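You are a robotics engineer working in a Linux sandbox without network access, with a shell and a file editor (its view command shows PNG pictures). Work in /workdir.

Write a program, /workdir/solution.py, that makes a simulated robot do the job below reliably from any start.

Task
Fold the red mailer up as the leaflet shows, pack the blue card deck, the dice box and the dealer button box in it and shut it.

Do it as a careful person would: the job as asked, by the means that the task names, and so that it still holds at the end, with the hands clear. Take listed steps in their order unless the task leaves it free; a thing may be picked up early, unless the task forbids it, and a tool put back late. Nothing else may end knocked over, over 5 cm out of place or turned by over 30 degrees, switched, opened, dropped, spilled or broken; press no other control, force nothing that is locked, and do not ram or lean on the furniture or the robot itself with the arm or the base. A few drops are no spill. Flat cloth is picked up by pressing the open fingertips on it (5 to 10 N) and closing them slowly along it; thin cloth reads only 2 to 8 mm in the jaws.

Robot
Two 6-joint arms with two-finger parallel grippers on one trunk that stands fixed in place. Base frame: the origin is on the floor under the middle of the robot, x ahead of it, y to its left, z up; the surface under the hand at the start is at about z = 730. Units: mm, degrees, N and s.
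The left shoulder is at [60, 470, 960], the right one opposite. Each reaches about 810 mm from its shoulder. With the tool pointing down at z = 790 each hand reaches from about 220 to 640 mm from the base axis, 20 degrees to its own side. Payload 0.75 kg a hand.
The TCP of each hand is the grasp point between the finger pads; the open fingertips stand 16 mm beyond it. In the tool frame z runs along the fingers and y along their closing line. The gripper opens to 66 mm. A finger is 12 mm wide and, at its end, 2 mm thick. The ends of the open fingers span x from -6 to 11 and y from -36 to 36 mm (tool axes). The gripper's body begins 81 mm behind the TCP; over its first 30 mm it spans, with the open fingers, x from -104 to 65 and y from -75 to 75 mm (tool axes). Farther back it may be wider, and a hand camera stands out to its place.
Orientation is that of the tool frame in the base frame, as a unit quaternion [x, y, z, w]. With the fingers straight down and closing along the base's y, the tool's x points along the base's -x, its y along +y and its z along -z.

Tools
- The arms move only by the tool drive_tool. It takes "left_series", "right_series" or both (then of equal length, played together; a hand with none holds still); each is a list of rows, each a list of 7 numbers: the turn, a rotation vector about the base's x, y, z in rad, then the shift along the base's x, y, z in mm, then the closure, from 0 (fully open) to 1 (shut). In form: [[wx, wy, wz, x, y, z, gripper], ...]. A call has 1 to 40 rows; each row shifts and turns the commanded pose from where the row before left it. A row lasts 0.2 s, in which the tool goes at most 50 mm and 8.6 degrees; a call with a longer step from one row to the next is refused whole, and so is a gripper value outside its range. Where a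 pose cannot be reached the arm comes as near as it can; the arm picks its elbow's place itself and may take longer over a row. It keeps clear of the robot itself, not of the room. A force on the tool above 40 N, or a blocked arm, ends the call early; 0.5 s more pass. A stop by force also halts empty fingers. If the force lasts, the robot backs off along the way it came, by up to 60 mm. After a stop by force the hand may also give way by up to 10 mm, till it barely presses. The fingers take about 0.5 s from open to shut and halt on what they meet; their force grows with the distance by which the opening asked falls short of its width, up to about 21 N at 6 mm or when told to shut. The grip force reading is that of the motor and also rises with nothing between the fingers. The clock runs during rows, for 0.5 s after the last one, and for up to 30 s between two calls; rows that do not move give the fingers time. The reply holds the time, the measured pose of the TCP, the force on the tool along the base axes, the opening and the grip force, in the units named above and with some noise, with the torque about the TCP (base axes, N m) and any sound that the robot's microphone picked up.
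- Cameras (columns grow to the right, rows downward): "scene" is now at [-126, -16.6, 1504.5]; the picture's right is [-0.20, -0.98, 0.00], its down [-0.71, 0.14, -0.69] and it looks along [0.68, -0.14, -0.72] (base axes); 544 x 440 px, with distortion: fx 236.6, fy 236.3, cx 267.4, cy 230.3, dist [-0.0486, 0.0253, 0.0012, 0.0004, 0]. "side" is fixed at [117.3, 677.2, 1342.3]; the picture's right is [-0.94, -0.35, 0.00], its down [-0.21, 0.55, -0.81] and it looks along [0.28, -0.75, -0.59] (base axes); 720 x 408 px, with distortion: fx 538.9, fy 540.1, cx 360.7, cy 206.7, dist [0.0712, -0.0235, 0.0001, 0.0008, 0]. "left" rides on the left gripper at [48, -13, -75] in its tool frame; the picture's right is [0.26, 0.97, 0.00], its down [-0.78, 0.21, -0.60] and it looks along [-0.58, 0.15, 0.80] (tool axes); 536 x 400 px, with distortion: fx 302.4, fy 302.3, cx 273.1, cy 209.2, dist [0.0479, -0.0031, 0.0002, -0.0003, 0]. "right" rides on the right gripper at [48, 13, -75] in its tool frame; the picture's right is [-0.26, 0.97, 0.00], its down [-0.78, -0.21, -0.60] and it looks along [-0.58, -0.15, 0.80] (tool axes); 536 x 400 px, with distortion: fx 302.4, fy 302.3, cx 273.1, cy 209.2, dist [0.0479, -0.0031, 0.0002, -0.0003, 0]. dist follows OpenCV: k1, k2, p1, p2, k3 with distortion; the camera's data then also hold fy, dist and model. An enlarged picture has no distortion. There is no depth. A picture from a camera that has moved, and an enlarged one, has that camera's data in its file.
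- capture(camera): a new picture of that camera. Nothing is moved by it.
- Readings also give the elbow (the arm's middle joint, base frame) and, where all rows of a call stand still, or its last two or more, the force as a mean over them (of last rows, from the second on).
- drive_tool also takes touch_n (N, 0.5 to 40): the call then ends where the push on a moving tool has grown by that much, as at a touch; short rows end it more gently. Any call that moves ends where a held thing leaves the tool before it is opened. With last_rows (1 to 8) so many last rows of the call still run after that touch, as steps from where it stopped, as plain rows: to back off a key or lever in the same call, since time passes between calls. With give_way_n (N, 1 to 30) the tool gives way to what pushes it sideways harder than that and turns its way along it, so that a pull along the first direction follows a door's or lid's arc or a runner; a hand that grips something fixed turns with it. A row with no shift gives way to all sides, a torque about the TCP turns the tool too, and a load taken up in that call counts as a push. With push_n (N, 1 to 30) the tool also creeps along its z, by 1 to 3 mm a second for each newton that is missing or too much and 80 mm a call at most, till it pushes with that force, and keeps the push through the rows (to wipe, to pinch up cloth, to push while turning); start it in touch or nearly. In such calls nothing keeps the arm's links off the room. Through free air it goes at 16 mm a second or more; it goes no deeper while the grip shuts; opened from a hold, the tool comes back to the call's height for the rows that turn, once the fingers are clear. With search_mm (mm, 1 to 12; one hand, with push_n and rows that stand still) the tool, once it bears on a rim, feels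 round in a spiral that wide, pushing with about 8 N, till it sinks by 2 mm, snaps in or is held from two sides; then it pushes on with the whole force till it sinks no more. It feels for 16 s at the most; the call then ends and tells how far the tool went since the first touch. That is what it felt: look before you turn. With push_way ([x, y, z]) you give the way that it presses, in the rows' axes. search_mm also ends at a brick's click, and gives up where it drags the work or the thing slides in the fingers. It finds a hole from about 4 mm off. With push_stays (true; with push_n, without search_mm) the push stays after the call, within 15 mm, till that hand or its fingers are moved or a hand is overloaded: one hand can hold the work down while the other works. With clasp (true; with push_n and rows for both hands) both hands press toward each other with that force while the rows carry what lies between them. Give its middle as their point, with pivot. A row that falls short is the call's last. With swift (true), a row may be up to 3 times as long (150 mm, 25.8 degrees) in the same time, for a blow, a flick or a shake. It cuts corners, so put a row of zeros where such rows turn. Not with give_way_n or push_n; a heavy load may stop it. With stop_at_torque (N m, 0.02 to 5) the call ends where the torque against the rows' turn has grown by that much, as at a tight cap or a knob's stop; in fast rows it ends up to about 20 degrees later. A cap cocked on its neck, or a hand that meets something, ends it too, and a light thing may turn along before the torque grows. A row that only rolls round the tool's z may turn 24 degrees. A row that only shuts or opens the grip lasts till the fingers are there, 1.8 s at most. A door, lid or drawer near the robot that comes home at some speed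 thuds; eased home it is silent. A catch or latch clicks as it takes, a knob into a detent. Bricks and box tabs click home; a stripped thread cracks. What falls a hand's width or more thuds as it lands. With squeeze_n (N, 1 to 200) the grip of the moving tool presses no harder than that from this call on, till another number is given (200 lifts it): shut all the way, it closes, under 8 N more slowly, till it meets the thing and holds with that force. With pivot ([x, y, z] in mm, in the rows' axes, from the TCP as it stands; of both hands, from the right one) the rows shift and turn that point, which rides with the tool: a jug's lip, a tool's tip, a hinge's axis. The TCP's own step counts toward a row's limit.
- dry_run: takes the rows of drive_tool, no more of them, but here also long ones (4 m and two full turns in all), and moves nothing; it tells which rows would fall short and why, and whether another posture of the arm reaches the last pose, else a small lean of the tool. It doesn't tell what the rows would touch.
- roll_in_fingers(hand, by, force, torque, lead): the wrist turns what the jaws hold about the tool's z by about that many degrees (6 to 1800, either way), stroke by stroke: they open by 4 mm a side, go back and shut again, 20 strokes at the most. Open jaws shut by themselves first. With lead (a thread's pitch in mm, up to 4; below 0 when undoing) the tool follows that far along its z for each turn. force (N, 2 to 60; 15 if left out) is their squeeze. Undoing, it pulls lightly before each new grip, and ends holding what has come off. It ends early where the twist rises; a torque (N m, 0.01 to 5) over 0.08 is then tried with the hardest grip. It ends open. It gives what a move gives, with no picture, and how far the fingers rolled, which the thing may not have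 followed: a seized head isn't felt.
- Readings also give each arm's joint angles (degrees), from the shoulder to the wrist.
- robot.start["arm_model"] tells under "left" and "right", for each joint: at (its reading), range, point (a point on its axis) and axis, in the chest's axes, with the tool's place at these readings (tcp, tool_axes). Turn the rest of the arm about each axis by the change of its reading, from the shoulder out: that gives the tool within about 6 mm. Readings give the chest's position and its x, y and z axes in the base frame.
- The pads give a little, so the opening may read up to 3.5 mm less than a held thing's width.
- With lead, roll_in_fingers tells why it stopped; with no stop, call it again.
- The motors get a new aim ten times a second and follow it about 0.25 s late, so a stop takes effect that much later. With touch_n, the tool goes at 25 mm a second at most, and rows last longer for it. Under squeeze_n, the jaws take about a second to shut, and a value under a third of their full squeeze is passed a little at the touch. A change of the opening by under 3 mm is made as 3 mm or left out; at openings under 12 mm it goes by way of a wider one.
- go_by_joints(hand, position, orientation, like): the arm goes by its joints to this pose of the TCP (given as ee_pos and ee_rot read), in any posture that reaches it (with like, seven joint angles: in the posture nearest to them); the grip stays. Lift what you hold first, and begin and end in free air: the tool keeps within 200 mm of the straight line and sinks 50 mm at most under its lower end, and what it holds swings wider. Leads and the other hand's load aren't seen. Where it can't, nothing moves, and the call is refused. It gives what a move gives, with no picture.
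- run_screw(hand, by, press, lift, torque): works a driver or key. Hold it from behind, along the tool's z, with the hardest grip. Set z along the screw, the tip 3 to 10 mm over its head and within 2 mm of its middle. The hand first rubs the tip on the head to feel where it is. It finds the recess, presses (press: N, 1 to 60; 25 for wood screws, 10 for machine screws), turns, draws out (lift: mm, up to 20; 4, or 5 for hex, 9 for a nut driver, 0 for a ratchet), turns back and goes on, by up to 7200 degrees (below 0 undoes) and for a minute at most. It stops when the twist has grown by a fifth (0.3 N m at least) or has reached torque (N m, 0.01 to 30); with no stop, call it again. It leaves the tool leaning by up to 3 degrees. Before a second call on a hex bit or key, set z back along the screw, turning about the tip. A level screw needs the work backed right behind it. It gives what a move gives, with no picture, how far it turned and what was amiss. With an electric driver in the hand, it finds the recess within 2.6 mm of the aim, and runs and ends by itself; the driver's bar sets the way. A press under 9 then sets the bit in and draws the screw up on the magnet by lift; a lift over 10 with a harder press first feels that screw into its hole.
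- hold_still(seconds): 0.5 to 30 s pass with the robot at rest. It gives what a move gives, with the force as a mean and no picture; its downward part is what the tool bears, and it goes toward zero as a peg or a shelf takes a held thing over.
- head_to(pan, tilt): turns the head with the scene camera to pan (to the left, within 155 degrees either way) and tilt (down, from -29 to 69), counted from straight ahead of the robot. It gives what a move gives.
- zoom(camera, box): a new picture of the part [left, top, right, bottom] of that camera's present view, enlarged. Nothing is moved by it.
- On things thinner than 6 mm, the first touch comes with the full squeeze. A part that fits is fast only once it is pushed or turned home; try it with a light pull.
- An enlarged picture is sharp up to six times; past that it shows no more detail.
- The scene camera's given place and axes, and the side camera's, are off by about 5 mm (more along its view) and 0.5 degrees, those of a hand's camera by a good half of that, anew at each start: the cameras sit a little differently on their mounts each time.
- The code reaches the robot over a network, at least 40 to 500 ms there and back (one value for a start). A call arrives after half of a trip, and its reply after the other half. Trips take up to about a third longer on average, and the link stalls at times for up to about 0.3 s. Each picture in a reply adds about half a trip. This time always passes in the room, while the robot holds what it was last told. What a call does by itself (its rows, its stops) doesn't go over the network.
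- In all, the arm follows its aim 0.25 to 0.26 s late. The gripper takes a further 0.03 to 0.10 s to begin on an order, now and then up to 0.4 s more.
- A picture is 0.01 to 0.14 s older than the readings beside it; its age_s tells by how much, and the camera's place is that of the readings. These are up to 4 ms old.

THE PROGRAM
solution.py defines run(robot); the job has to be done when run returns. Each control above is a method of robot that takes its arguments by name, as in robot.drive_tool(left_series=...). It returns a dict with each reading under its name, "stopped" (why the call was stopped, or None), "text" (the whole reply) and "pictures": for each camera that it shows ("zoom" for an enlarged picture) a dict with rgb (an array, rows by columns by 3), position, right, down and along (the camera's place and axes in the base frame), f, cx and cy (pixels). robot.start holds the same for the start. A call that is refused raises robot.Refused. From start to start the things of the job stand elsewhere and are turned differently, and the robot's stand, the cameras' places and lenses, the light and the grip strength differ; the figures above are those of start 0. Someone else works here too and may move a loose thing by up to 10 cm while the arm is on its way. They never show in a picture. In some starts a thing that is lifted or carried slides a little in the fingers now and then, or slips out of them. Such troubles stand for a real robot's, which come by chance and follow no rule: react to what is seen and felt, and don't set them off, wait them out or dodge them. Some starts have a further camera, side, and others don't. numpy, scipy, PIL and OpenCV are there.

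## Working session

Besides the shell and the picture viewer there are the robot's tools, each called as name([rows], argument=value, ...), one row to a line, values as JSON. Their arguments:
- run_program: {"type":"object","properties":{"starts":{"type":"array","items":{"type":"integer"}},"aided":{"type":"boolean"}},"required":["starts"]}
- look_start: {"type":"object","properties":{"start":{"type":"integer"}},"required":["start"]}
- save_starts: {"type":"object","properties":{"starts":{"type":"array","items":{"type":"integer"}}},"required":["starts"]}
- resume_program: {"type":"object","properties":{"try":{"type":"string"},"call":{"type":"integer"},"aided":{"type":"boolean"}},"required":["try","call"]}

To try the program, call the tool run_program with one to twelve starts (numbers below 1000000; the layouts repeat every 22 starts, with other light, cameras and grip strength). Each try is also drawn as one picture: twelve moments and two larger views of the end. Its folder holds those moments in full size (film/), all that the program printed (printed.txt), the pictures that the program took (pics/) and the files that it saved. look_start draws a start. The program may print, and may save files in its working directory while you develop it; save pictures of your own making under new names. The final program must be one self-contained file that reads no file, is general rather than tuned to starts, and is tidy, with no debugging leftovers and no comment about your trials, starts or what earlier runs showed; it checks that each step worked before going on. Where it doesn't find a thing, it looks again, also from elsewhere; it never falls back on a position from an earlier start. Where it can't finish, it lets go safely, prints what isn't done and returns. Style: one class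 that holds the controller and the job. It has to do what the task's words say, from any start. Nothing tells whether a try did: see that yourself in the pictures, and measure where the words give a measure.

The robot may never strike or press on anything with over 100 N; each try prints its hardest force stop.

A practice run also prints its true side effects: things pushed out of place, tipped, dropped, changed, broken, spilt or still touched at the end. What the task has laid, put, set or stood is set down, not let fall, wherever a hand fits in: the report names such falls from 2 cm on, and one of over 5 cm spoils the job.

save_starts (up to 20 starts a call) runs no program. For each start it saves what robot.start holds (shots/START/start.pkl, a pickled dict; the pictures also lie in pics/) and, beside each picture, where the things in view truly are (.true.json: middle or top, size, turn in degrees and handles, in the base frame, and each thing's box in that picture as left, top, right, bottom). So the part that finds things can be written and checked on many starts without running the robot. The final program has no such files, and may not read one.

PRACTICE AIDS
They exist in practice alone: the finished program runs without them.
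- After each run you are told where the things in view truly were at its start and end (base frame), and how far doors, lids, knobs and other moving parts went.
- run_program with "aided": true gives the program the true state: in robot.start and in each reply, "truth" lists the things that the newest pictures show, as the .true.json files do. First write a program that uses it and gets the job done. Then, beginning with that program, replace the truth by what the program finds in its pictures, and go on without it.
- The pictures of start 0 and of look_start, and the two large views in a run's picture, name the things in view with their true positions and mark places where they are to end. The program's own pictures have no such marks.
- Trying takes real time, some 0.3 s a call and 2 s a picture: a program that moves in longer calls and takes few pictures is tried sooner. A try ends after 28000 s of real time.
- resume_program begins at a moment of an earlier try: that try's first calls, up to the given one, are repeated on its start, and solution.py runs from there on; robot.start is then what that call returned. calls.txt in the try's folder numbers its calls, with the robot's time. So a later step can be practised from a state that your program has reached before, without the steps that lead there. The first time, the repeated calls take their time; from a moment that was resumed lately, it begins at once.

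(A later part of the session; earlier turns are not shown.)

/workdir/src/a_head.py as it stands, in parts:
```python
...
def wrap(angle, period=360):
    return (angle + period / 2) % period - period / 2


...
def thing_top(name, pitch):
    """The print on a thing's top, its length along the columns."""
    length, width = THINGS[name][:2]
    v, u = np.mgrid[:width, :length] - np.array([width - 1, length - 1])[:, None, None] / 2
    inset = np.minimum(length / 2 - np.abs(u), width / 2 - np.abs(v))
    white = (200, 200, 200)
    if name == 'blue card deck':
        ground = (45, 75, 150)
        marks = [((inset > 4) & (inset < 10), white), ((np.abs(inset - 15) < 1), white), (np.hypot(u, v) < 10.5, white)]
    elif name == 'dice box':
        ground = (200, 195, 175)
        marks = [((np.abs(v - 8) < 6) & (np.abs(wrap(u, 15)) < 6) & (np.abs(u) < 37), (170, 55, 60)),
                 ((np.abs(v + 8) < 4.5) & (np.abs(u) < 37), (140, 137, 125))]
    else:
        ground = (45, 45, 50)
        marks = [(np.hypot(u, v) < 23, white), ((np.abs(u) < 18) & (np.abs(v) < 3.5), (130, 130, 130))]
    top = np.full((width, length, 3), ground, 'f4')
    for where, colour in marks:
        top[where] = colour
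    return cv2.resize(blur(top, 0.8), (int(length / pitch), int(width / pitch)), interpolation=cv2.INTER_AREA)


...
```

```bash
cd /workdir; for e in 15 17 20 21 22 26; do echo "#### e$e"; cat old/e$e.py; done
```

```text
#### e15
def M(a,k=14): return k*min(a,.42*a+6.5)
def run(robot):
    s=Dev(robot); s.cal0(); s.truth_box((345,0)); MOCK=type(robot).__name__=='Mock'
    if MOCK: s.M=rot_z(np.radians(85))
    s.state()
    drag(s,{'left':(93,60),'right':(-90,-50)},(340,0),92,f=15); s.truth_box()
    s.move(right=[s.at((-130,0,130),lean(0,0),(1,0,0),0)])
    ho=(lean(38,175),(0,1,0))
    hold(s,'left',(28,0),24,o=ho); s.truth_box()
    edge_lift(s,'right','front',(-126,25),(-1,0),(12,24,36),tilt=5,push=9,down=8,follow=.5,ysign=1)
    P=lambda *k,g=0:push_path(s,'right',k,-1,v=25,g=g)
    T=lambda u,w,tilt,f=0:s.at((u,25,w),lean(tilt,0),(1,0,0),0,(0,-33,16),f)
    s.goto(right=[T(-145,40,50)]); s.goto(right=[T(-140,8,52)])
    s.move(right=[T(-138,1,52),T(-136,0,52,5),T(-114,0,52,(3,0,-5))],speed=4); s.st('under','right',(0,-33,16))
    K=lambda a,tilt,ft=.4,r=52:('front',{'front':a},-59-r,tilt,M(a)/r,ft*M(a)/r)
    s.move(right=P(K(20,52,0),K(35,52,0),K(50,50,0)),speed=6); s.st('50','right',(0,-33,16))
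    s.move(right=P(K(70,45),K(90,35)),speed=6); s.st('90','right',(0,-33,16))
    s.move(right=P(K(105,30),g=.6)+P(K(120,25,.7),g=1),speed=6); s.st('120','right')
    s.shot('scene',size=200)
    s.move(left=[s.at((28,0,4),*ho),s.at((120,0,100),*ho)]); s.st('free','right')
    s.move(right=P(K(135,15,.6),K(150,10,.5),g=1),speed=6); s.st('150','right')
    s.shot('scene',size=200)
    s.move(right=P(K(135,15,0),('front',{'front':110},-111,20,0,0),('front',{'front':70},-111,25,0,0),g=1),speed=10); s.st('back','right')
    s.move(right=[s.at((-120,25,130),lean(10,0),(1,0,0),1)]); s.st('done'); s.save()
#### e17
def run(robot):
    s=Dev(robot); s.cal0(); s.truth_box((345,0)); MOCK=type(robot).__name__=='Mock'
    if MOCK: s.M=rot_z(np.radians(85))
    ho=(lean(38,175),(0,1,0)); uv=(4,-28); V=42
    T=lambda u,w,tilt,f=0:s.at((u,V,w),lean(tilt,0),(1,0,0),0,(0,-33,16),f)
    s.move(right=[T(-150,50,10),T(-145,40,50)],left=[s.at((28,0,30),*ho)])
    s.state(front=12)
    hold(s,'left',uv,25,o=ho,high=30); s.state()
    s.goto(right=[T(-140,8,52)]); s.move(right=[T(-112,6,52)],speed=5); s.st('under','right',(0,-33,16))
    K=lambda a,tilt,ft=.4,r=55:('front',{'front':a},-59-r,tilt,M(a)/r,ft*M(a)/r)
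    H=('left',uv,ho,25)
    sweep(s,'right',[(0,[K(20,52,0),K(35,52,.2)]),(0,[K(55,50)]),(.3,[K(75,45)]),(.5,[K(95,40)]),(.5,[K(115,35)]),(.5,[K(135,30,.3)]),(.5,[K(150,28,.2)])],-1,V,holder=H)
    s.shot('scene',size=200)
    Z=lambda a,tilt:('front',{'front':a},-114,tilt,0,0)
    s.move(right=push_path(s,'right',[Z(130,28),Z(105,30),Z(70,30)],-1,V,g=.5),left=[s.at((*uv,3),*ho,f=25)],speed=10); s.st('back','right')
    s.move(right=[s.at((-115,V,130),lean(20,0),(1,0,0),.5)],left=[s.at((*uv,4),*ho),s.at((90,-20,110),*ho)]); s.st('done'); s.save()
#### e20
def run(robot):
    s=Dev(robot); s.cal0(); s.truth_box((364,-8)); MOCK=type(robot).__name__=='Mock'
    if MOCK: s.M=rot_z(np.radians(85))
    h0=(lean(0,0),(0,-1,0)); ho=(lean(40,0),(0,-1,0)); uv=(-24,0); V=0
    s.state(front=87)
    s.move(left=[s.at((310,0,100),lean(0,0),(1,0,0),0)],right=[s.at((-24,0,130),*h0)])
    hold(s,'right',uv,24,o=h0,high=90); s.state()
    s.move(right=[s.at((*uv,3),*ho,f=24)],spin=4); s.st('lean','right'); s.truth_box()
    p,R=s.pose('right'); uv=tuple((s.M.T@(p+R[:,2]*16-s.c))[:2]) if not MOCK else uv
    edge_lift(s,'left','tuck',(303,0),(1,0),(20,40,50),tilt=5,push=12,down=8,follow=.6,ysign=-1)
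    T=lambda u,w,tilt,f=0:s.at((u,V,w),lean(tilt,180),(1,0,0),0,(0,33,16),f)
    s.move(left=[T(325,60,10),T(320,40,50)]); s.goto(left=[T(315,9,52)]); s.move(left=[T(283,7,52)],speed=6); s.st('under','left',(0,33,16))
    B=lambda a,tilt,f=1.3:('tuck',{'back':a,'lid':min(a,11),'tuck':18},275,tilt,f,0)
    sweep(s,'left',[(0,[B(2,55),B(6,58),B(12,60),B(25,60)]),(0,[B(40,60),B(55,60),B(70,60),B(85,60)])],1,V,ysign=-1,speed=15)
    Z=lambda a,l:('tuck',{'back':a,'lid':l,'tuck':16},275,60,0,0)
    s.move(left=push_path(s,'left',[Z(70,8),Z(55,4),Z(40,0),Z(28,0)],1,V,-1)+[s.at((300,0,110),lean(70,180),(1,0,0),0,(0,33,16))],speed=20); s.st('rest')
    s.move(left=[s.at((270,0,100),lean(78,180),(1,0,0),1),s.at((215,0,95),lean(80,180),(1,0,0),1)]); s.st('near','left')
    def C(a,d,tilt,ft=0):
        f=M(a)/(68+d)*(1+(a>130)); return ('lid' if d>0 else 'back',{'back':a},127+d,tilt,f,ft*f)
    H=('right',uv,ho,24); s.bias=0
    sweep(s,'left',[(1,[C(38,90,80),C(60,60,78),C(75,30,72)]),(1,[C(90,0,62),C(110,-8,52)]),(1,[C(128,-8,45)]),(1,[C(140,-8,40)]),(1,[C(150,-8,38)])],1,V,ysign=-1,holder=H,speed=8)
    s.shot('scene',uvw=(0,0,60),size=250)
    Z=lambda a,tilt:('back',{'back':a},119,tilt,0,0)
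    s.move(left=push_path(s,'left',[Z(130,45),Z(105,55),Z(80,68)],1,V,-1,1)+[s.at((150,0,80),lean(68,180),(1,0,0),1)],right=[s.at((*uv,3),*ho,f=24)],speed=10); s.st('back','left')
    h0=(lean(10,0),ho[1])
    s.move(right=[s.at((*uv,3),*h0,f=20),s.at((*uv,4),*h0),s.at((-35,0,100),*h0)],speed=10); s.st('out')
    s.shot('scene',uvw=(0,0,60),size=250); s.st('out')
    s.save()
#### e21
def run(robot):
    s=Dev(robot); s.cal0(); s.truth_box((362,-20)); MOCK=type(robot).__name__=='Mock'
    if MOCK: s.M=rot_z(np.radians(86))
    ang=angles_now(s,{'front':72,'back':74,'lid':-15,'tuck':8,'left front ear':-19,'right front ear':-19,'left back ear':-10,'right back ear':-10})
    W=lambda a,hh,g,off=0,f=0:s.on('front',{'front':a},(-59-hh,-25,off),(1,0,0),(0,0,-1),g,(0,0,16),f)
    s.move(left=[(np.array([300,330,930.]),frame(lean(10,-90),(-1,0,0)),1,0)],right=[W(85,105,.1)])
    s.state(**ang); s.goto(right=[W(76,90,.1)]); s.goto(right=[W(74,40,.1)],speed=12); s.st('straddle','right')
    s.state(ignore=('front',),**ang); s.move(right=[W(74,40,1)],rest=3); s.st('pinch','right')
    c0=s.c.copy(); h0=np.arctan2(s.M[1,0],s.M[0,0]); path=[]; s.state()
    for t in np.linspace(0,1,9)[1:]:
        s.c=c0+(np.array([355,0,TABLE])-c0)*t; s.M=rot_z(h0*(1-t)); path.append(W(74+16*t,40,1))
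    s.move(right=path,speed=10,spin=4); s.st('turned','right'); s.truth_box(); 
    s.move(right=[W(86,40,.4)],rest=2); s.move(right=[W(86,90,.4),s.at((-40,-80,150),lean(0,90),(-1,0,0),1),s.at((-40,-140,150),lean(0,90),(0,1,0),1)]); s.truth_box(); s.st('let go')
    s.shot('scene',uvw=(0,0,40),size=280); ang=angles_now(s,ang); s.state(**ang)
    for h,H in(('left','right'),('right','left')):
        off=floor_hold(s,H,v=140,tilt=10); s.truth_box()
        for wall in('front','back'):
            s.state(ignore=(f'{h} {wall} ear',),**ang); ear(s,h,wall,ang); ang[f'{h} {wall} ear']=88; ang=angles_now(s,ang)
        s.state(**ang)
        if h=='left': off()
        else: s.move(right=[s.at((0,-230,130),lean(5,90),(1,0,0),0)])
    s.shot('scene',uvw=(0,0,40),size=200); s.st('end')
    s.save()
#### e22
def run(robot):
    s=Dev(robot); s.cal0(); s.truth_box((357,3)); MOCK=type(robot).__name__=='Mock'
    ang=angles_now(s,{'front':79,'back':62,'lid':-15,'tuck':8,'left front ear':85,'right front ear':-21,'left back ear':82,'right back ear':-10})
    h,H='right','left'; sg=-1
    if MOCK: s.move(left=[s.at((0,60,120),lean(25,-90),(-1,0,0))],right=[s.at((0,-200,170),lean(10,90),(1,0,0))]); s.st('pre')
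    s.state(**ang); off=floor_hold(s,H,f=24); s.truth_box()
    for wall in('front','back'):
        s.state(ignore=(f'{h} {wall} ear',),**ang); ear(s,h,wall,ang); ang[f'{h} {wall} ear']=88; ang=angles_now(s,ang); s.truth_box()
    s.state(ignore=('front',),**ang)
    F=lambda u,w:s.at((u,-50,w),lean(8,90),(0,1,0),1)
    s.move(right=[F(-20,120),F(-105,100),F(-105,45),F(-80,45)]); s.move(right=[F(-64,45)],speed=6); s.st('front in',h)
    s.move(right=[F(-80,55),F(-80,110),s.at((0,-215,130),lean(5,90),(0,1,0),0)]); s.st('front'); ang['front']=86; s.state(**ang)
    s.move(right=[s.at((0,-225,130),lean(5,90),(0,-1,0),0)],spin=8); s.truth_box(); s.st('turned')
    edge_lift(s,h,'right inner',(0,-240),(0,-1),(25,48),tilt=5,push=12,down=8,follow=.55,ysign=-1,mix=lambda a:{'right top':a/2,'right inner':a/2})
    s.state(ignore=('right back ear','right front ear'),**ang); roll(s,h)
    s.save()
#### e26
def run(robot):
    s=Dev(robot); s.cal0(); s.truth_box((358,2)); MOCK=type(robot).__name__=='Mock'
    ang=angles_now(s,{'front':88,'back':61,'lid':-15,'tuck':8,'left front ear':85,'right front ear':88,'left back ear':82,'right back ear':84})
    h,H='right','left'; sg=-1; u=-13
    def T(v,w,tilt,g=0,finger=1,f=0,back=0):
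        z=rot_x(-sg*np.radians(tilt))@lean(back,0); y=rot_x(-sg*np.radians(tilt))@[0,1,0]
        return s.at((u,sg*v,w),z,y,g,(0,sg*finger*33*(1-g),16),f)
    def on(o,k,r):
        t=np.interp(k,[0,35,70,120,180],[0,10,35,80,90])
        p=s.spot(h+' inner',{h+' outer':o,h+' top':t,h+' inner':k-t},(0,sg*(173+r),-2.5)); return sg*p[1],p[2]
    tip=lambda finger,g=0:(0,sg*finger*33*(1-g),16)
    def K(k,r,t,back):
        v,w=on(90,k,r); return T(v,w,t,max(0,1-(101-v)/np.cos(np.radians(t))/66),-1,back=back)
    if MOCK: s.move(left=[s.at((0,34,3),lean(24,-90),(-1,0,0))],right=[T(225,100,62,0,-1)]); s.st('pre')
    s.state(ignore=('right back ear','right front ear','right outer','right top','right inner'),**ang)
    o=(lean(24,-90),(-1,0,0))
    s.move(left=[s.at((0,34,4),*o),s.at((0,45,40),*o),s.at((0,90,110),*o),s.at((20,230,130),lean(40,-90),(-1,0,0))],speed=15); s.st('left')
    def L(b,l,v,g,f=0): return s.on('lid',{'back':b,'lid':l},(182,v,0),(0,-1,0),(0,0,-1),g,f=f)
    b,l=ang['back'],ang['lid']
    s.goto(left=[L(b,l,175,0)],tol=4); s.move(left=[L(b,l,72,0)],speed=15); s.st('around','left')
    s.state(ignore=('right back ear','right front ear','lid','left wing','right outer','right top','right inner'),**dict(ang,back=90,lid=-10))
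    s.move(left=[L(b,l,72,1)],rest=3); s.st('pinched','left')
    s.move(left=[L(x,y,72,1) for x,y in((75,l+2),(85,l+4),(92,l+7))],speed=8,rest=1); s.st('upright','left')
    s.move(left=[L(92,l+7,72,1,10)],rest=1); s.st('pressed','left'); s.truth_box(); s.state(ignore=('right back ear','right front ear','right outer','right top','right inner'),**dict(ang,back=90,lid=-10))
    s.move(**{h:[T(*on(o,k,r),t,0,-1,back=bk) for o,k,r,t,bk in((40,15,30,62,0),(55,20,27,62,0),(72,25,24,62,0),(90,30,22,60,0))]},speed=12); s.st('up2',h,tip(-1))
    def seg(*keys):
        path=[K(*a) for a in keys]; s.move(**{h:path},speed=4); s.st(f'knee{keys[-1][0]}',h,tip(-1,path[-1][2]))
    seg((45,24,54,0),(60,27,47,1),(75,31,38,3))
    seg((90,35,28,7),(105,39,19,12),(120,43,11,16))
    seg((135,47,6,16),(150,51,2,16),(165,54,0,16))
    s.move(**{h:[T(94.5,16,0,1,-1,back=16)]},speed=4,rest=3); s.st('pinch',h)
    s.move(**{h:[T(94.5,15,0,1,-1,12,back=16)]},speed=4,rest=3); s.st('press',h)
    s.move(**{h:[T(94.5,16,0,1,-1,0,back=16),T(84.5,16,0,.7,-1,0,back=16)]},rest=3); s.st('opened',h)
    s.shot('scene',uvw=(0,sg*60,40),size=170)
    s.save()
```

```bash
cd /workdir; for e in 34 35 37 39; do echo "#### e$e"; cat old/e$e.py; done; cat mock.py off.py; ls runs | tail -5
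```

```text
#### e34
def run(robot):
    s=Dev(robot); s.cal0(); s.truth_box((360,5)); MOCK=type(robot).__name__=='Mock'
    ang={'front':88,'back':91,'lid':-9,'tuck':8,'left front ear':85,'right front ear':90,'left back ear':82,'right back ear':90,'right outer':90,'right top':85,'right inner':95}
    R=Wall(s,'right'); L=Wall(s,'left')
    def Lid(v,g,f=0): return s.on('lid',{'back':91,'lid':-8},(182,v,0),(0,-1,0),(0,0,-1),g,f=f)
    if MOCK: s.move(left=[Lid(72,1)],right=[R.T(83,24,0,.65,-1,0,16)]); s.st('pre')
    s.state(ignore=('right back ear','right front ear','right outer','right top','right inner'),**ang)
    R.seat(); P=lambda v,w,g,f=0:R.T(v,w,0,g,-1,f,16)
    R.go(P(80,88,.55),P(80,22,.55),speed=12); R.go(P(95,22,1),rest=3); R.go(P(95,21,1,14),tag='holding')
    s.move(left=[Lid(72,1),Lid(72,.3)],rest=2); s.move(left=[Lid(190,.3),s.at((0,260,130),lean(10,-90),(0,1,0),0)]); s.st('let go'); s.state(ignore=[f'{a} {b}' for a in SIDE for b in('back ear','front ear','outer','top','inner')],**ang); s.truth_box()
    L.raise_(); L.knee(); L.shut(); L.seat()
    s.shot('scene',uvw=(0,0,40),size=190)
    s.save()
#### e35
def item(s,name):
    if type(s.robot).__name__=='Mock': return {'blue card deck':((553,286),-30),'dice box':((582,-193),9),'dealer button box':((532,-305),-12)}[name]
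    t=[t for t in s.now['truth'] if t['name']==name][0]; per=90 if 'dealer' in name else 180
    a=t['yaw']+90*('deck' in name); print(name,t['centre'],t['yaw'],t['tilt'])
    return t['centre'][:2],(a+per/2)%per-per/2
def pack(s,h,name,width,v,w0):
    c,a=item(s,name); R=rot_z(np.radians(a))@frame(lean(18,0),(0,1,0))
    A=lambda w,g:(np.array([*c,TABLE+w])-R[:,2]*16,R,g,0)
    s.goto(**{h:[A(130,0),A(32,0)]},tol=1.5); s.move(**{h:[A(4,0)]},speed=8); p,Q=s.pose(h); print('down',p-A(4,0)[0])
    s.move(**{h:[A(4,1)]},rest=3); print('grip',s.now[h+'_gripper_width'],s.now[h+'_grasp_force']); item(s,name)
    B=lambda u,v,w,g=1,f=0:s.at((u,v,w),lean(18,0),(0,1,0),g,f=f)
    s.move(**{h:[A(20,1),B(10,SIDE[h]*270,100),B(-12,SIDE[h]*200,105)]},speed=20); s.goto(**{h:[B(-4,v,95)]},tol=2); s.st('above',h); item(s,name)
    s.goto(**{h:[B(0,v,w0+25)]},tol=1.5,speed=10); s.st('low',h); item(s,name)
    s.move(**{h:[B(0,v,w0+4),B(0,v,w0+3,1,3)]},speed=5,rest=1); s.st('set',h); item(s,name); g=1-min(66,width+10)/66
    s.move(**{h:[B(0,v,w0+4,g)]},rest=2); s.move(**{h:[B(-2,v,w0+35,g)]},speed=8); s.move(**{h:[B(-6,v,100,g),B(-6,SIDE[h]*270,130,g)]},speed=20); s.st('out',h); item(s,name)
def run(robot):
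    s=Dev(robot); s.cal0(); s.truth_box((363,2)); MOCK=type(robot).__name__=='Mock'
    ang={'front':89,'back':89,'lid':-13,'tuck':5,'left front ear':90,'right front ear':90,'left back ear':90,'right back ear':90,'right outer':90,'right top':90,'right inner':90,'left outer':90,'left top':90,'left inner':90}
    R=Wall(s,'right'); L=Wall(s,'left'); P=lambda W,v,w,g,f=0:W.T(v,w,0,g,-1,f,16)
    if MOCK: s.move(left=[P(L,92.5,88,1)],right=[P(R,95,21,1)]); s.st('pre')
    s.move(right=[P(R,95,22,1),P(R,80,22,.55)],rest=2); s.move(right=[P(R,80,95,.55),P(R,270,130,.55)],left=[P(L,270,130,1)],speed=15); s.truth_box(); s.state(**ang); s.st('free')
    s.shot('scene',size=330)
    pack(s,'left','blue card deck',58,28,3); s.truth_box()
    s.shot('scene',size=330)
    pack(s,'right','dice box',36,-38,3); s.truth_box()
    s.shot('scene',size=330)
    pack(s,'right','dealer button box',54,28,21); s.truth_box()
    s.shot('scene',size=200)
    s.save()
#### e37
BOX={'front':89,'back':89,'lid':-13,'tuck':5,'left front ear':90,'right front ear':90,'left back ear':90,'right back ear':90,'right outer':90,'right top':90,'right inner':90,'left outer':90,'left top':90,'left inner':90}
def run(robot):
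    s=Dev(robot); s.cal0(); s.truth_box((367,8)); MOCK=type(robot).__name__=='Mock'; l=Lid(s,-13); ang=dict(BOX)
    if MOCK: s.move(left=[s.at((-6,270,130),lean(18,0),(0,1,0))],right=[s.at((-6,-270,130),lean(18,0),(0,1,0))]); s.st('pre')
    s.state(ignore=('front',),**ang)
    def wing(h):
        sg=SIDE[h]; l.L=angles_now(s,{'lid':-10})['lid']; L0=l.L
        s.goto(**{h:[l.side(h,200,-22,0,finger=1,S=50),l.side(h,130,-20,0,finger=1,S=46)]},tol=4)
        for Ws in((0,20,40,60),(80,100,120),(140,155)):
            path=[]
            for W in Ws:
                l.L=np.interp(W,[0,20,60,100,150],[L0,L0+7,L0+5,L0,L0-6]); a=np.radians(W); r=np.interp(W,[0,90,155],[43,38,30])
                path.append(l.side(h,87+r*np.cos(a)+2.5*np.sin(a),r*np.sin(a)-2.5*np.cos(a),0,finger=1,S=np.interp(W,[0,100],[46,55])))
            s.move(**{h:path},speed=8); s.st(f'wing{Ws[-1]}',h)
        l.L=L0; s.move(**{h:[l.side(h,63,2,1,S=55)]},rest=4); s.st('pinch',h)
        s.move(**{h:[l.side(h,63,2,0,S=55)]},rest=3); s.move(**{h:[l.side(h,200,2,0,S=55)]},speed=12); s.st('off')
    off=front_hold(s,'left'); s.truth_box(); h='right'; sg=-1
    K=lambda L,T,v,g:s.on('tuck',l.ang(lid=L,tuck=T),(241.5+40,sg*v,0),(0,-sg,0),(0,0,sg),g)
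    s.goto(right=[K(-13,5,190,.2),K(-13,5,110,.2)],tol=4); s.move(right=[K(-13,5,61,.2)],speed=15); s.state(ignore=('front','tuck'),**ang); s.move(right=[K(-13,5,61,1)],rest=3); s.st('tuck',h)
    for Ts in((20,40,60),(80,100),(118,)):
        s.move(right=[K(-10,T,61,1) for T in Ts],speed=8,rest=1); s.st(f'tuck{Ts[-1]}',h)
    s.move(right=[K(-10,T,61,1) for T in(100,80,62)],speed=10); s.move(right=[K(-10,62,61,.5)],rest=2); s.move(right=[K(-10,62,200,.5)],speed=15); s.st('tuck off'); s.truth_box()
    ang.update(tuck=60,lid=-10); s.state(ignore=('front','right wing','lid'),**ang)
    wing('right'); ang['right wing']=93; s.state(ignore=('front',),**ang); off(); s.truth_box()
    s.move(right=[s.at((-70,-240,130),lean(40,90),(1,0,0),.55)]); off=front_hold(s,'right'); s.truth_box(); s.move(left=[l.side('left',230,20,0)]); s.state(ignore=('front','left wing','lid'),**ang)
    wing('left'); ang['left wing']=93; s.state(ignore=('front',),**ang); off(); s.st('done')
    s.shot('scene',uvw=(0,0,80),size=220)
    s.save()
#### e39
BOX={'front':89,'back':89,'lid':-13,'tuck':61,'left wing':93,'right wing':93,'left front ear':90,'right front ear':90,'left back ear':90,'right back ear':90,'right outer':90,'right top':90,'right inner':90,'left outer':90,'left top':90,'left inner':90}
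def run(robot):
    s=Dev(robot); s.cal0(); s.truth_box((369,7)); MOCK=type(robot).__name__=='Mock'; l=Lid(s,-13); ang=dict(BOX)
    o=(lean(22,90),(1,0,0)); H=lambda w,g,f=0,u=-58.8,v=0:s.at((u,v,w),*o,g=g,f=f)
    if MOCK: s.move(left=[l.s.on('lid',l.ang(),(182,63,2),(0,-1,0),(0,0,-1),0)],right=[H(41,1)]); s.st('pre')
    s.state(ignore=('front','lid','left wing','tuck'),**ang)
    def A(L,g=1,f=0,v=58,n=2,finger=0):
        l.L=L; return l.side('left',v,n,g,f,S=72,finger=finger)
    def rep(tag):
        a=angles_now(s,{}); s.st(tag,['left','right']); print('   ',a.get('lid'),a.get('tuck'),a.get('left wing'),a.get('right wing'))
    s.move(left=[l.s.on('lid',l.ang(),(182,220,2),(0,-1,0),(0,0,-1),0)],speed=15); s.move(left=[A(-13,0,v=240),A(-13,0,v=130)],spin=8); s.move(left=[A(-13,0)],speed=8); s.move(left=[A(-13)],rest=4); s.move(left=[A(-10,1,6)]); rep('pinched')
    s.move(right=[H(42,1),H(42,.55)],rest=2); s.move(right=[H(100,.55),s.at((-125,-30,130),lean(35,0),(0,1,0))],speed=20); s.truth_box()
    s.move(left=[A(L,1,5) for L in(0,13,26,39,50)],speed=7,spin=4); rep('lid50'); s.truth_box()
    def B(L,T,r=38,off=0,f=0):
        R=fold(l.ang(lid=L,tuck=T))['tuck'][0]
        return s.at(s.spot('tuck',l.ang(lid=L,tuck=T),(241.5+r,22,-2.5-off)),lean(38,0),(0,1,0),1,f=R[:,2]*f)
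    s.goto(right=[B(50,61,off=18)],tol=2.5)
    for Ts in((65,80,95),(107,118)):
        s.move(right=[B(50,T,f=T/22) for T in Ts],speed=6,rest=1); rep(f'tuck{Ts[-1]}')
    for L,T in((56,118),(62,117),(67,112)):
        s.move(left=[A(L,1,5)],right=[B(L,T,f=5)],speed=4,rest=1); rep(f'lid{L}')
    s.shot('scene',uvw=(0,0,80),size=200)
    s.move(right=[B(67,112,r=30,off=25)],speed=8); rep('B off')
    def P(L,off=0,f=0): return s.at(s.spot('lid',l.ang(lid=L),(127+98,0,-2.5-off)),lean(8,60),(0,1,0),1,f=f)
    s.move(right=[B(67,112,r=-30,off=30),P(67,25)],speed=15); s.move(right=[P(67,0,2)],speed=5); rep('on top')
    s.move(left=[A(67),A(67,.75,n=3,finger=0)],rest=2); s.move(left=[A(67,.75,v=170,n=0)],speed=10); rep('A off')
    for L,f in((74,4),(81,5),(87,5),(90,8),(90,15)):
        s.move(right=[P(L,0,f)],speed=4,rest=1); rep(f'press{L}')
    s.move(right=[P(90,0),P(90,10),P(90,60)],speed=8); rep('end'); s.now=robot.hold_still(seconds=5); s.move(right=[s.at((-50,-250,150),lean(8,60),(0,1,0))]); s.shot('scene',uvw=(0,0,60),size=200); rep('end')
    s.save()
"""Offline run of the plan with an ideal robot: reports joint margins and clearances. mock.py START [FIRST LAST [x y heading]]"""
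import sys,pickle,glob,json,numpy as np,cv2
from scipy.spatial import cKDTree
exec(compile(''.join(open(f).read() for f in sorted(glob.glob('/workdir/src/?_*.py'))),'solution.py','exec'))
np.set_printoptions(precision=0,suppress=True,linewidth=200)
def loft(secs,step=5):
    out=[]
    for a,b in zip(secs[:-1],secs[1:]):
        a,b=np.array(a,float),np.array(b,float)
        for t in np.linspace(0,1,int(abs(b[0]-a[0])/step)+2):
            z,x0,x1,y0,y1=a+(b-a)*t; xs=np.linspace(x0,x1,int((x1-x0)/step)+2); ys=np.linspace(y0,y1,int((y1-y0)/step)+2)
            out+=[(x,y,z) for x in xs for y in ys if t in(0,1) or x in(x0,x1) or y in(y0,y1)]
    return np.array(out)
FING=loft([(16,-5,7,0,2),(-42,-27,27,0,24),(-78,-22,22,0,24)],4)
PARTS={'rail':loft([(-78,-26,26,-75,75),(-97,-26,26,-75,75)],6),'d405':loft([(-88,-104,-62,-21,21),(-125,-100,-55,-21,21)],6),'wrist':loft([(-97,-55,22,-25,25),(-150,-30,22,-25,25),(-225,-25,25,-30,30)],8)}
CAM=loft([(-72,44,65,4,26),(-95,44,65,4,26)],6); PARTS['cam']=CAM
def cloud(g,h):
    o=33*(1-g); return dict(PARTS,cam=CAM*[1,-SIDE[h],1],fP=FING+[0,o,0],fM=FING*[1,-1,1]-[0,o,0])
MAPS={}
for n,(_,_,_,o) in PANELS.items():
    m=np.ones((700,700),'u1'); cv2.fillPoly(m,[np.round(np.array(o)[:,::-1]+350).astype('i4')],0); MAPS[n]=cv2.distanceTransform(m,cv2.DIST_L2,5)
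LIM=np.array([[-175,175],[-104,70],[2,178],[-175,175],[-105,126],[-175,175]])
class Rob:
    class Refused(Exception): pass
    def head_to(s,**k): pass
class Mock(Packer):
    def __init__(s,start):
        r=Rob(); r.start=pickle.load(open(f'/workdir/shots/{start}/start.pkl','rb')); super().__init__(r); s.now=dict(r.start,text='',stopped=None)
        T={t['name']:t for f in glob.glob(f'/workdir/shots/{start}/pics/*.true.json') for t in json.load(open(f))['things']}
        s.state[:3]=*T['red mailer']['centre'][:2],wrap(T['red mailer']['yaw']+90)
        s.things={n:np.array([*T[n]['centre'][:2],T[n]['yaw']+90*('deck' in n)]) for n in THINGS}; s.q={h:s.joints(h) for h in SIDE}; s.held=None; s.quiet=False; s.rowsum=0
    def note(s,k,v,lim):
        if v<lim: s.acc[k]=min(s.acc.get(k,1e9),v)
    def move(s,paths,speed=25,spin=6,rest=0,**o):
        steps={h:s.steps(h,p,speed,spin) for h,p in paths.items()}; s.acc={}; n=max(map(len,steps.values())); s.rowsum+=n+rest+4
        turns,shifts=placed_panels(s.state)
        for i in range(n):
            for h,st in steps.items():
                p,R,g,f=st[min(i,len(st)-1)]; s.aim[h]=p,R; s.grip[h]=g; s.press[h]=f
                q=inverse(h,p,R); d=np.degrees(q); s.note(h[0]+':jump',-np.abs(np.degrees(q-s.q[h])).max(),-25); s.q[h]=s.wish[h]=q
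                s.note(h[0]+':q5',abs(d[4]),20); s.note(h[0]+':bend',d[2]-11.3,30)
                for j in range(6): s.note(f'{h[0]}:lim{j+1}',min(d[j]-LIM[j,0],LIM[j,1]-d[j]),6)
                s.now[h+'_joint angles']=list(np.insert(d,2,0)); s.now[h+'_gripper_width']=max(3,66*(1-g))
            W={h:{k:P@s.aim[h][1].T+s.aim[h][0] for k,P in cloud(s.grip[h],h).items()} for h in SIDE}
            if np.linalg.norm(s.aim['left'][0]-s.aim['right'][0])<330:
                s.note('hands',cKDTree(np.vstack(list(W['left'].values()))[::2]).query(np.vstack(list(W['right'].values()))[::3],distance_upper_bound=50)[0].min(),18)
            for h in steps:
                for k,P in W[h].items():
                    if k!='cam': s.note(f'{h[0]}:{k}-plate',np.hypot(np.maximum(P[:,0]-180,0),np.maximum(P[:,2]-835,0)).min(),10)
                    s.note(f'{h[0]}:{k}-leaflet',(625+(P[:,2]-730)*.25-P[:,0]+np.maximum(np.abs(P[:,1]+50)-300,0)).min(),10)
                    s.note(f'{h[0]}:{k}-table',P[:,2].min()-730,8 if k in PARTS else -4)
                    if P[:,2].min()<1000:
                        for name,R,p in zip(PANELS,turns,shifts):
                            if k not in PARTS and (not FINGERS or abs(R[2,2]-1)<1e-3 and p[2]<733): continue
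                            X=(P-p)@R; ij=np.clip(np.round(X[:,:2]+350).astype(int),0,699)
                            s.note(f'{h[0]}:{k}-{name}',np.hypot(MAPS[name][ij[:,0],ij[:,1]],X[:,2]).min()-1.5,6)
        f=sys._getframe(1); f=f.f_back if f.f_code.co_name=='goto' else f
        if s.acc and not s.quiet: print(f'  {f.f_code.co_name}:{f.f_lineno}',' '.join(h[0]+str(np.degrees(s.q[h]).round().astype(int).tolist()).replace(' ','') for h in steps),' '.join(f'{k}={v:.0f}' for k,v in s.acc.items()))
        if s.held and s.grip[s.held[0]]>.9: p,R=s.aim[s.held[0]]; s.things[s.held[1]]=np.r_[(p+R[:,2]*16)[:2],np.degrees(np.arctan2(R[1,1],R[0,1]))-90]
        else: s.held=None
        return True
    def learn(s,h): pass
    def look(s,*a,**k): pass
    def capture(s,c): return dict(place=0,axes=0,f=0,centre=0,clear=np.ones((2,2)))
    def mailer_view(s,*a): return {}
    def find_blank(s): return 0
    def sighting(s,v): s.n=getattr(s,'n',-1)+1; return [{'camera':(['scene']+['left']*7+['right']*7)[s.n]}]
    def solve_errors(s,a): return True
    def find_thing(s,n): return s.things[n]
    def holds(s,h,n): s.held=h,n; return True
def fit_mailer(v,state,*a): return state,0,0,100,1
def match_thing(v,name,m,*a): return 1,np.r_[m[:2],job.things[name][2]]
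FINGERS='-f' in sys.argv
if __name__=='__main__':
    a=[float(x) for x in sys.argv[1:] if x!='-f']; job=Mock(int(a[0])); first,last=(int(a[1]),int(a[2])) if len(a)>1 else (0,99)
    for k,(name,step) in list(enumerate(job.plan()))[:last]:
        job.quiet=k<first
        if k==first and len(a)>3: job.state[:3]=a[3:6]
        if not job.quiet: print('==',k,name,job.state[:3],'t',job.rowsum//5)
        step()
    print('== end',job.state[:3],'t',job.rowsum//5)
"""Offline tools: replay of logged views."""
import glob,pickle,sys,time
RESUME=LAST=None
exec(compile(''.join(open(f).read() for f in sorted(glob.glob('/workdir/src/?_*.py')))+open('/workdir/src/dev_tail.py').read(),'solution.py','exec'))
def load(run): return pickle.load(open(f'/workdir/runs/{run}/log.pkl','rb'))
def job_at(l,errors=None):
    s=Packer.__new__(Packer); s.__dict__.update(pickle.loads(l[4])); s.now=l[5]
    if errors is not None: s.errors=errors
    return s
def view_of(l,errors=None):
    s=job_at(l,errors); return s,s.view(l[2],dict(l[3],rgb=cv2.imdecode(l[3]['rgb'],1)[...,::-1]))
def views(run): return {l[1]:l for l in load(run) if l[0]=='view'}
def overlay(v,x=None,tag='',k=2):
    im=v['rgb'].clip(0,255).astype('u1')[...,::-1].copy(); im=cv2.resize(im,None,fx=k,fy=k,interpolation=cv2.INTER_CUBIC)
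    c=cv2.resize((v['clear']>.5).astype('u1'),None,fx=k,fy=k,interpolation=cv2.INTER_NEAREST); cv2.drawContours(im,cv2.findContours(c,cv2.RETR_LIST,cv2.CHAIN_APPROX_NONE)[0],-1,(255,120,0),1)
    if x is not None:
        _,at,_,seen=draw_mailer(v,x); pc,tg,nm,_=match_edges(v,x,1,4); P=lambda p:tuple(np.round(np.clip(p,-9e3,9e3)*k+(k-1)/2).astype(int).tolist())
        for p in project(v,at[seen]): cv2.circle(im,P(p),1,(0,255,255),-1)
        for p in tg: cv2.circle(im,P(p),1,(0,255,0),-1)
    cv2.putText(im,str(tag),(8,28),0,1,(255,255,255),2)
    return im
def sheet(ims,cols=3,w=600):
    H=int(w*.82); out=np.zeros((H*((len(ims)+cols-1)//cols),w*cols,3),'u1')
    for i,im in enumerate(ims):
        im=cv2.resize(im,(w,min(H,int(im.shape[0]*w/im.shape[1]))),interpolation=cv2.INTER_AREA); out[i//cols*H:][:im.shape[0],i%cols*w:][:,:w]=im
    cv2.imwrite('/tmp/a.png',out)
if __name__=='__main__':
    V=views(sys.argv[1]); ims=[]
    for c in sys.argv[2:]:
        l=V[int(c)]; s,v=view_of(l); nxt=[m for m in load(sys.argv[1]) if m[0]=='move' and m[1]>int(c)]
        ims.append(overlay(v,nxt[0][6] if nxt else s.state,c))
    sheet(ims,min(3,len(ims)),600 if len(ims)>2 else 800)
047_start0
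048_start0
049_start0
049_start3
049_start7
```

```bash
cd /workdir; ls -t /tmp/*.py | head; cat $(ls -t /tmp/*.py | head -1); cat runs/049_start0/say.txt | cut -c1-220 | head -70; ls runs/049_start0
```

```text
/tmp/t7.py
/tmp/t6.py
/tmp/t5.py
/tmp/t4.py
/tmp/t3.py
/tmp/t2.py
/tmp/t1.py
/tmp/rect.py
/tmp/fr2.py
/tmp/keep.py
__import__('sys').path.insert(0,'/workdir')
from off import *
rows={n:[] for n in THINGS}
for run in('049_start0','049_start3','049_start7'):
    V=views(run)
    for c,l in V.items():
        if c<(135 if run[-1]=='0' else 36) or c>(138 if run[-1]=='0' else 100): continue
        s,v=view_of(l)
        for t in l[6]:
            if t['name'] in THINGS:
                n=t['name']; m=np.array([*t['centre'][:2],730+THINGS[n][2]]); a=t['yaw']+90*('deck' in n)
                uv=project(v,m)
                if not(20<uv[0]<520 and 20<uv[1]<400) or v['clear'][int(uv[1]),int(uv[0])]<.5: continue
                sc,pl=match_thing(v,n,m,14,1,[a+k+d for k in(0,90,180,270) for d in(-2,0,2)])
                if pl is None: continue
                im=overhead(v,np.r_[pl[:2],m[2]],(110,80),.5,pl[2])['rgb'].clip(0,255).astype('u1')[...,::-1].copy(); cv2.putText(im,f'{run[-1]} {c} {l[2][0]} {sc:.2f}',(2,14),0,.5,(0,255,255),1); rows[n].append(im)
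out=[]
for n,r in rows.items():
    T=np.zeros((160,220,3),'u1'); t=cv2.resize(thing_top(n,1),None,fx=2,fy=2)[...,::-1]; T[80-t.shape[0]//2:][:t.shape[0],110-t.shape[1]//2:][:,:t.shape[1]]=t
    r=[T]+[r[int(i)] for i in np.unique(np.linspace(0,len(r)-1,15).round())]; r+=[T*0]*(16-len(r)); out+=[np.hstack(r[:8]),np.hstack(r[8:])]
cv2.imwrite('/tmp/a.png',np.vstack(out))
calls.txt
film
film.png
log.pkl
pics
printed.txt
solution.pycat: runs/049_start0/say.txt: No such file or directory
```

```bash
cd /workdir; python - <<'E'
import re
p='src/a_head.py'; t=open(p).read()
a=t.index("    inset = np.minimum(length"); b=t.index("    top = np.full((width")
t=t[:a]+'''    def box(half_length, half_width, middle=0):
        return (np.abs(u) < half_length) & (np.abs(v - middle) < half_width)

    white = (200, 200, 200)
    if name == 'blue card deck':
        ground = (45, 75, 150)
        marks = [(box(38, 25), white), (box(32, 19), ground), (box(28, 16), white), (box(26, 15), ground),
                 (np.hypot(u, v) < 10.5, white)]
    elif name == 'dice box':
        ground = (200, 195, 175)
        marks = [(box(37, 6.2, 6.5) & (np.abs(wrap(u, 15.3)) < 6.2), (170, 55, 60)),
                 (box(37, 2, 6.5) & (np.abs(wrap(u, 15.3)) < 2), ground), (box(35, 4, -10), (140, 137, 125))]
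    else:
        ground = (45, 45, 50)
        marks = [(np.hypot(u, v) < 23, white), (box(18, 3.5), (130, 130, 130))]
'''+t[b:]
t=t.replace("[:, None, None] / 2\n    def box","[:, None, None] / 2\n\n    def box")
open(p,'w').write(t)
E
python /tmp/t7.py
```

```text
(no output)
```

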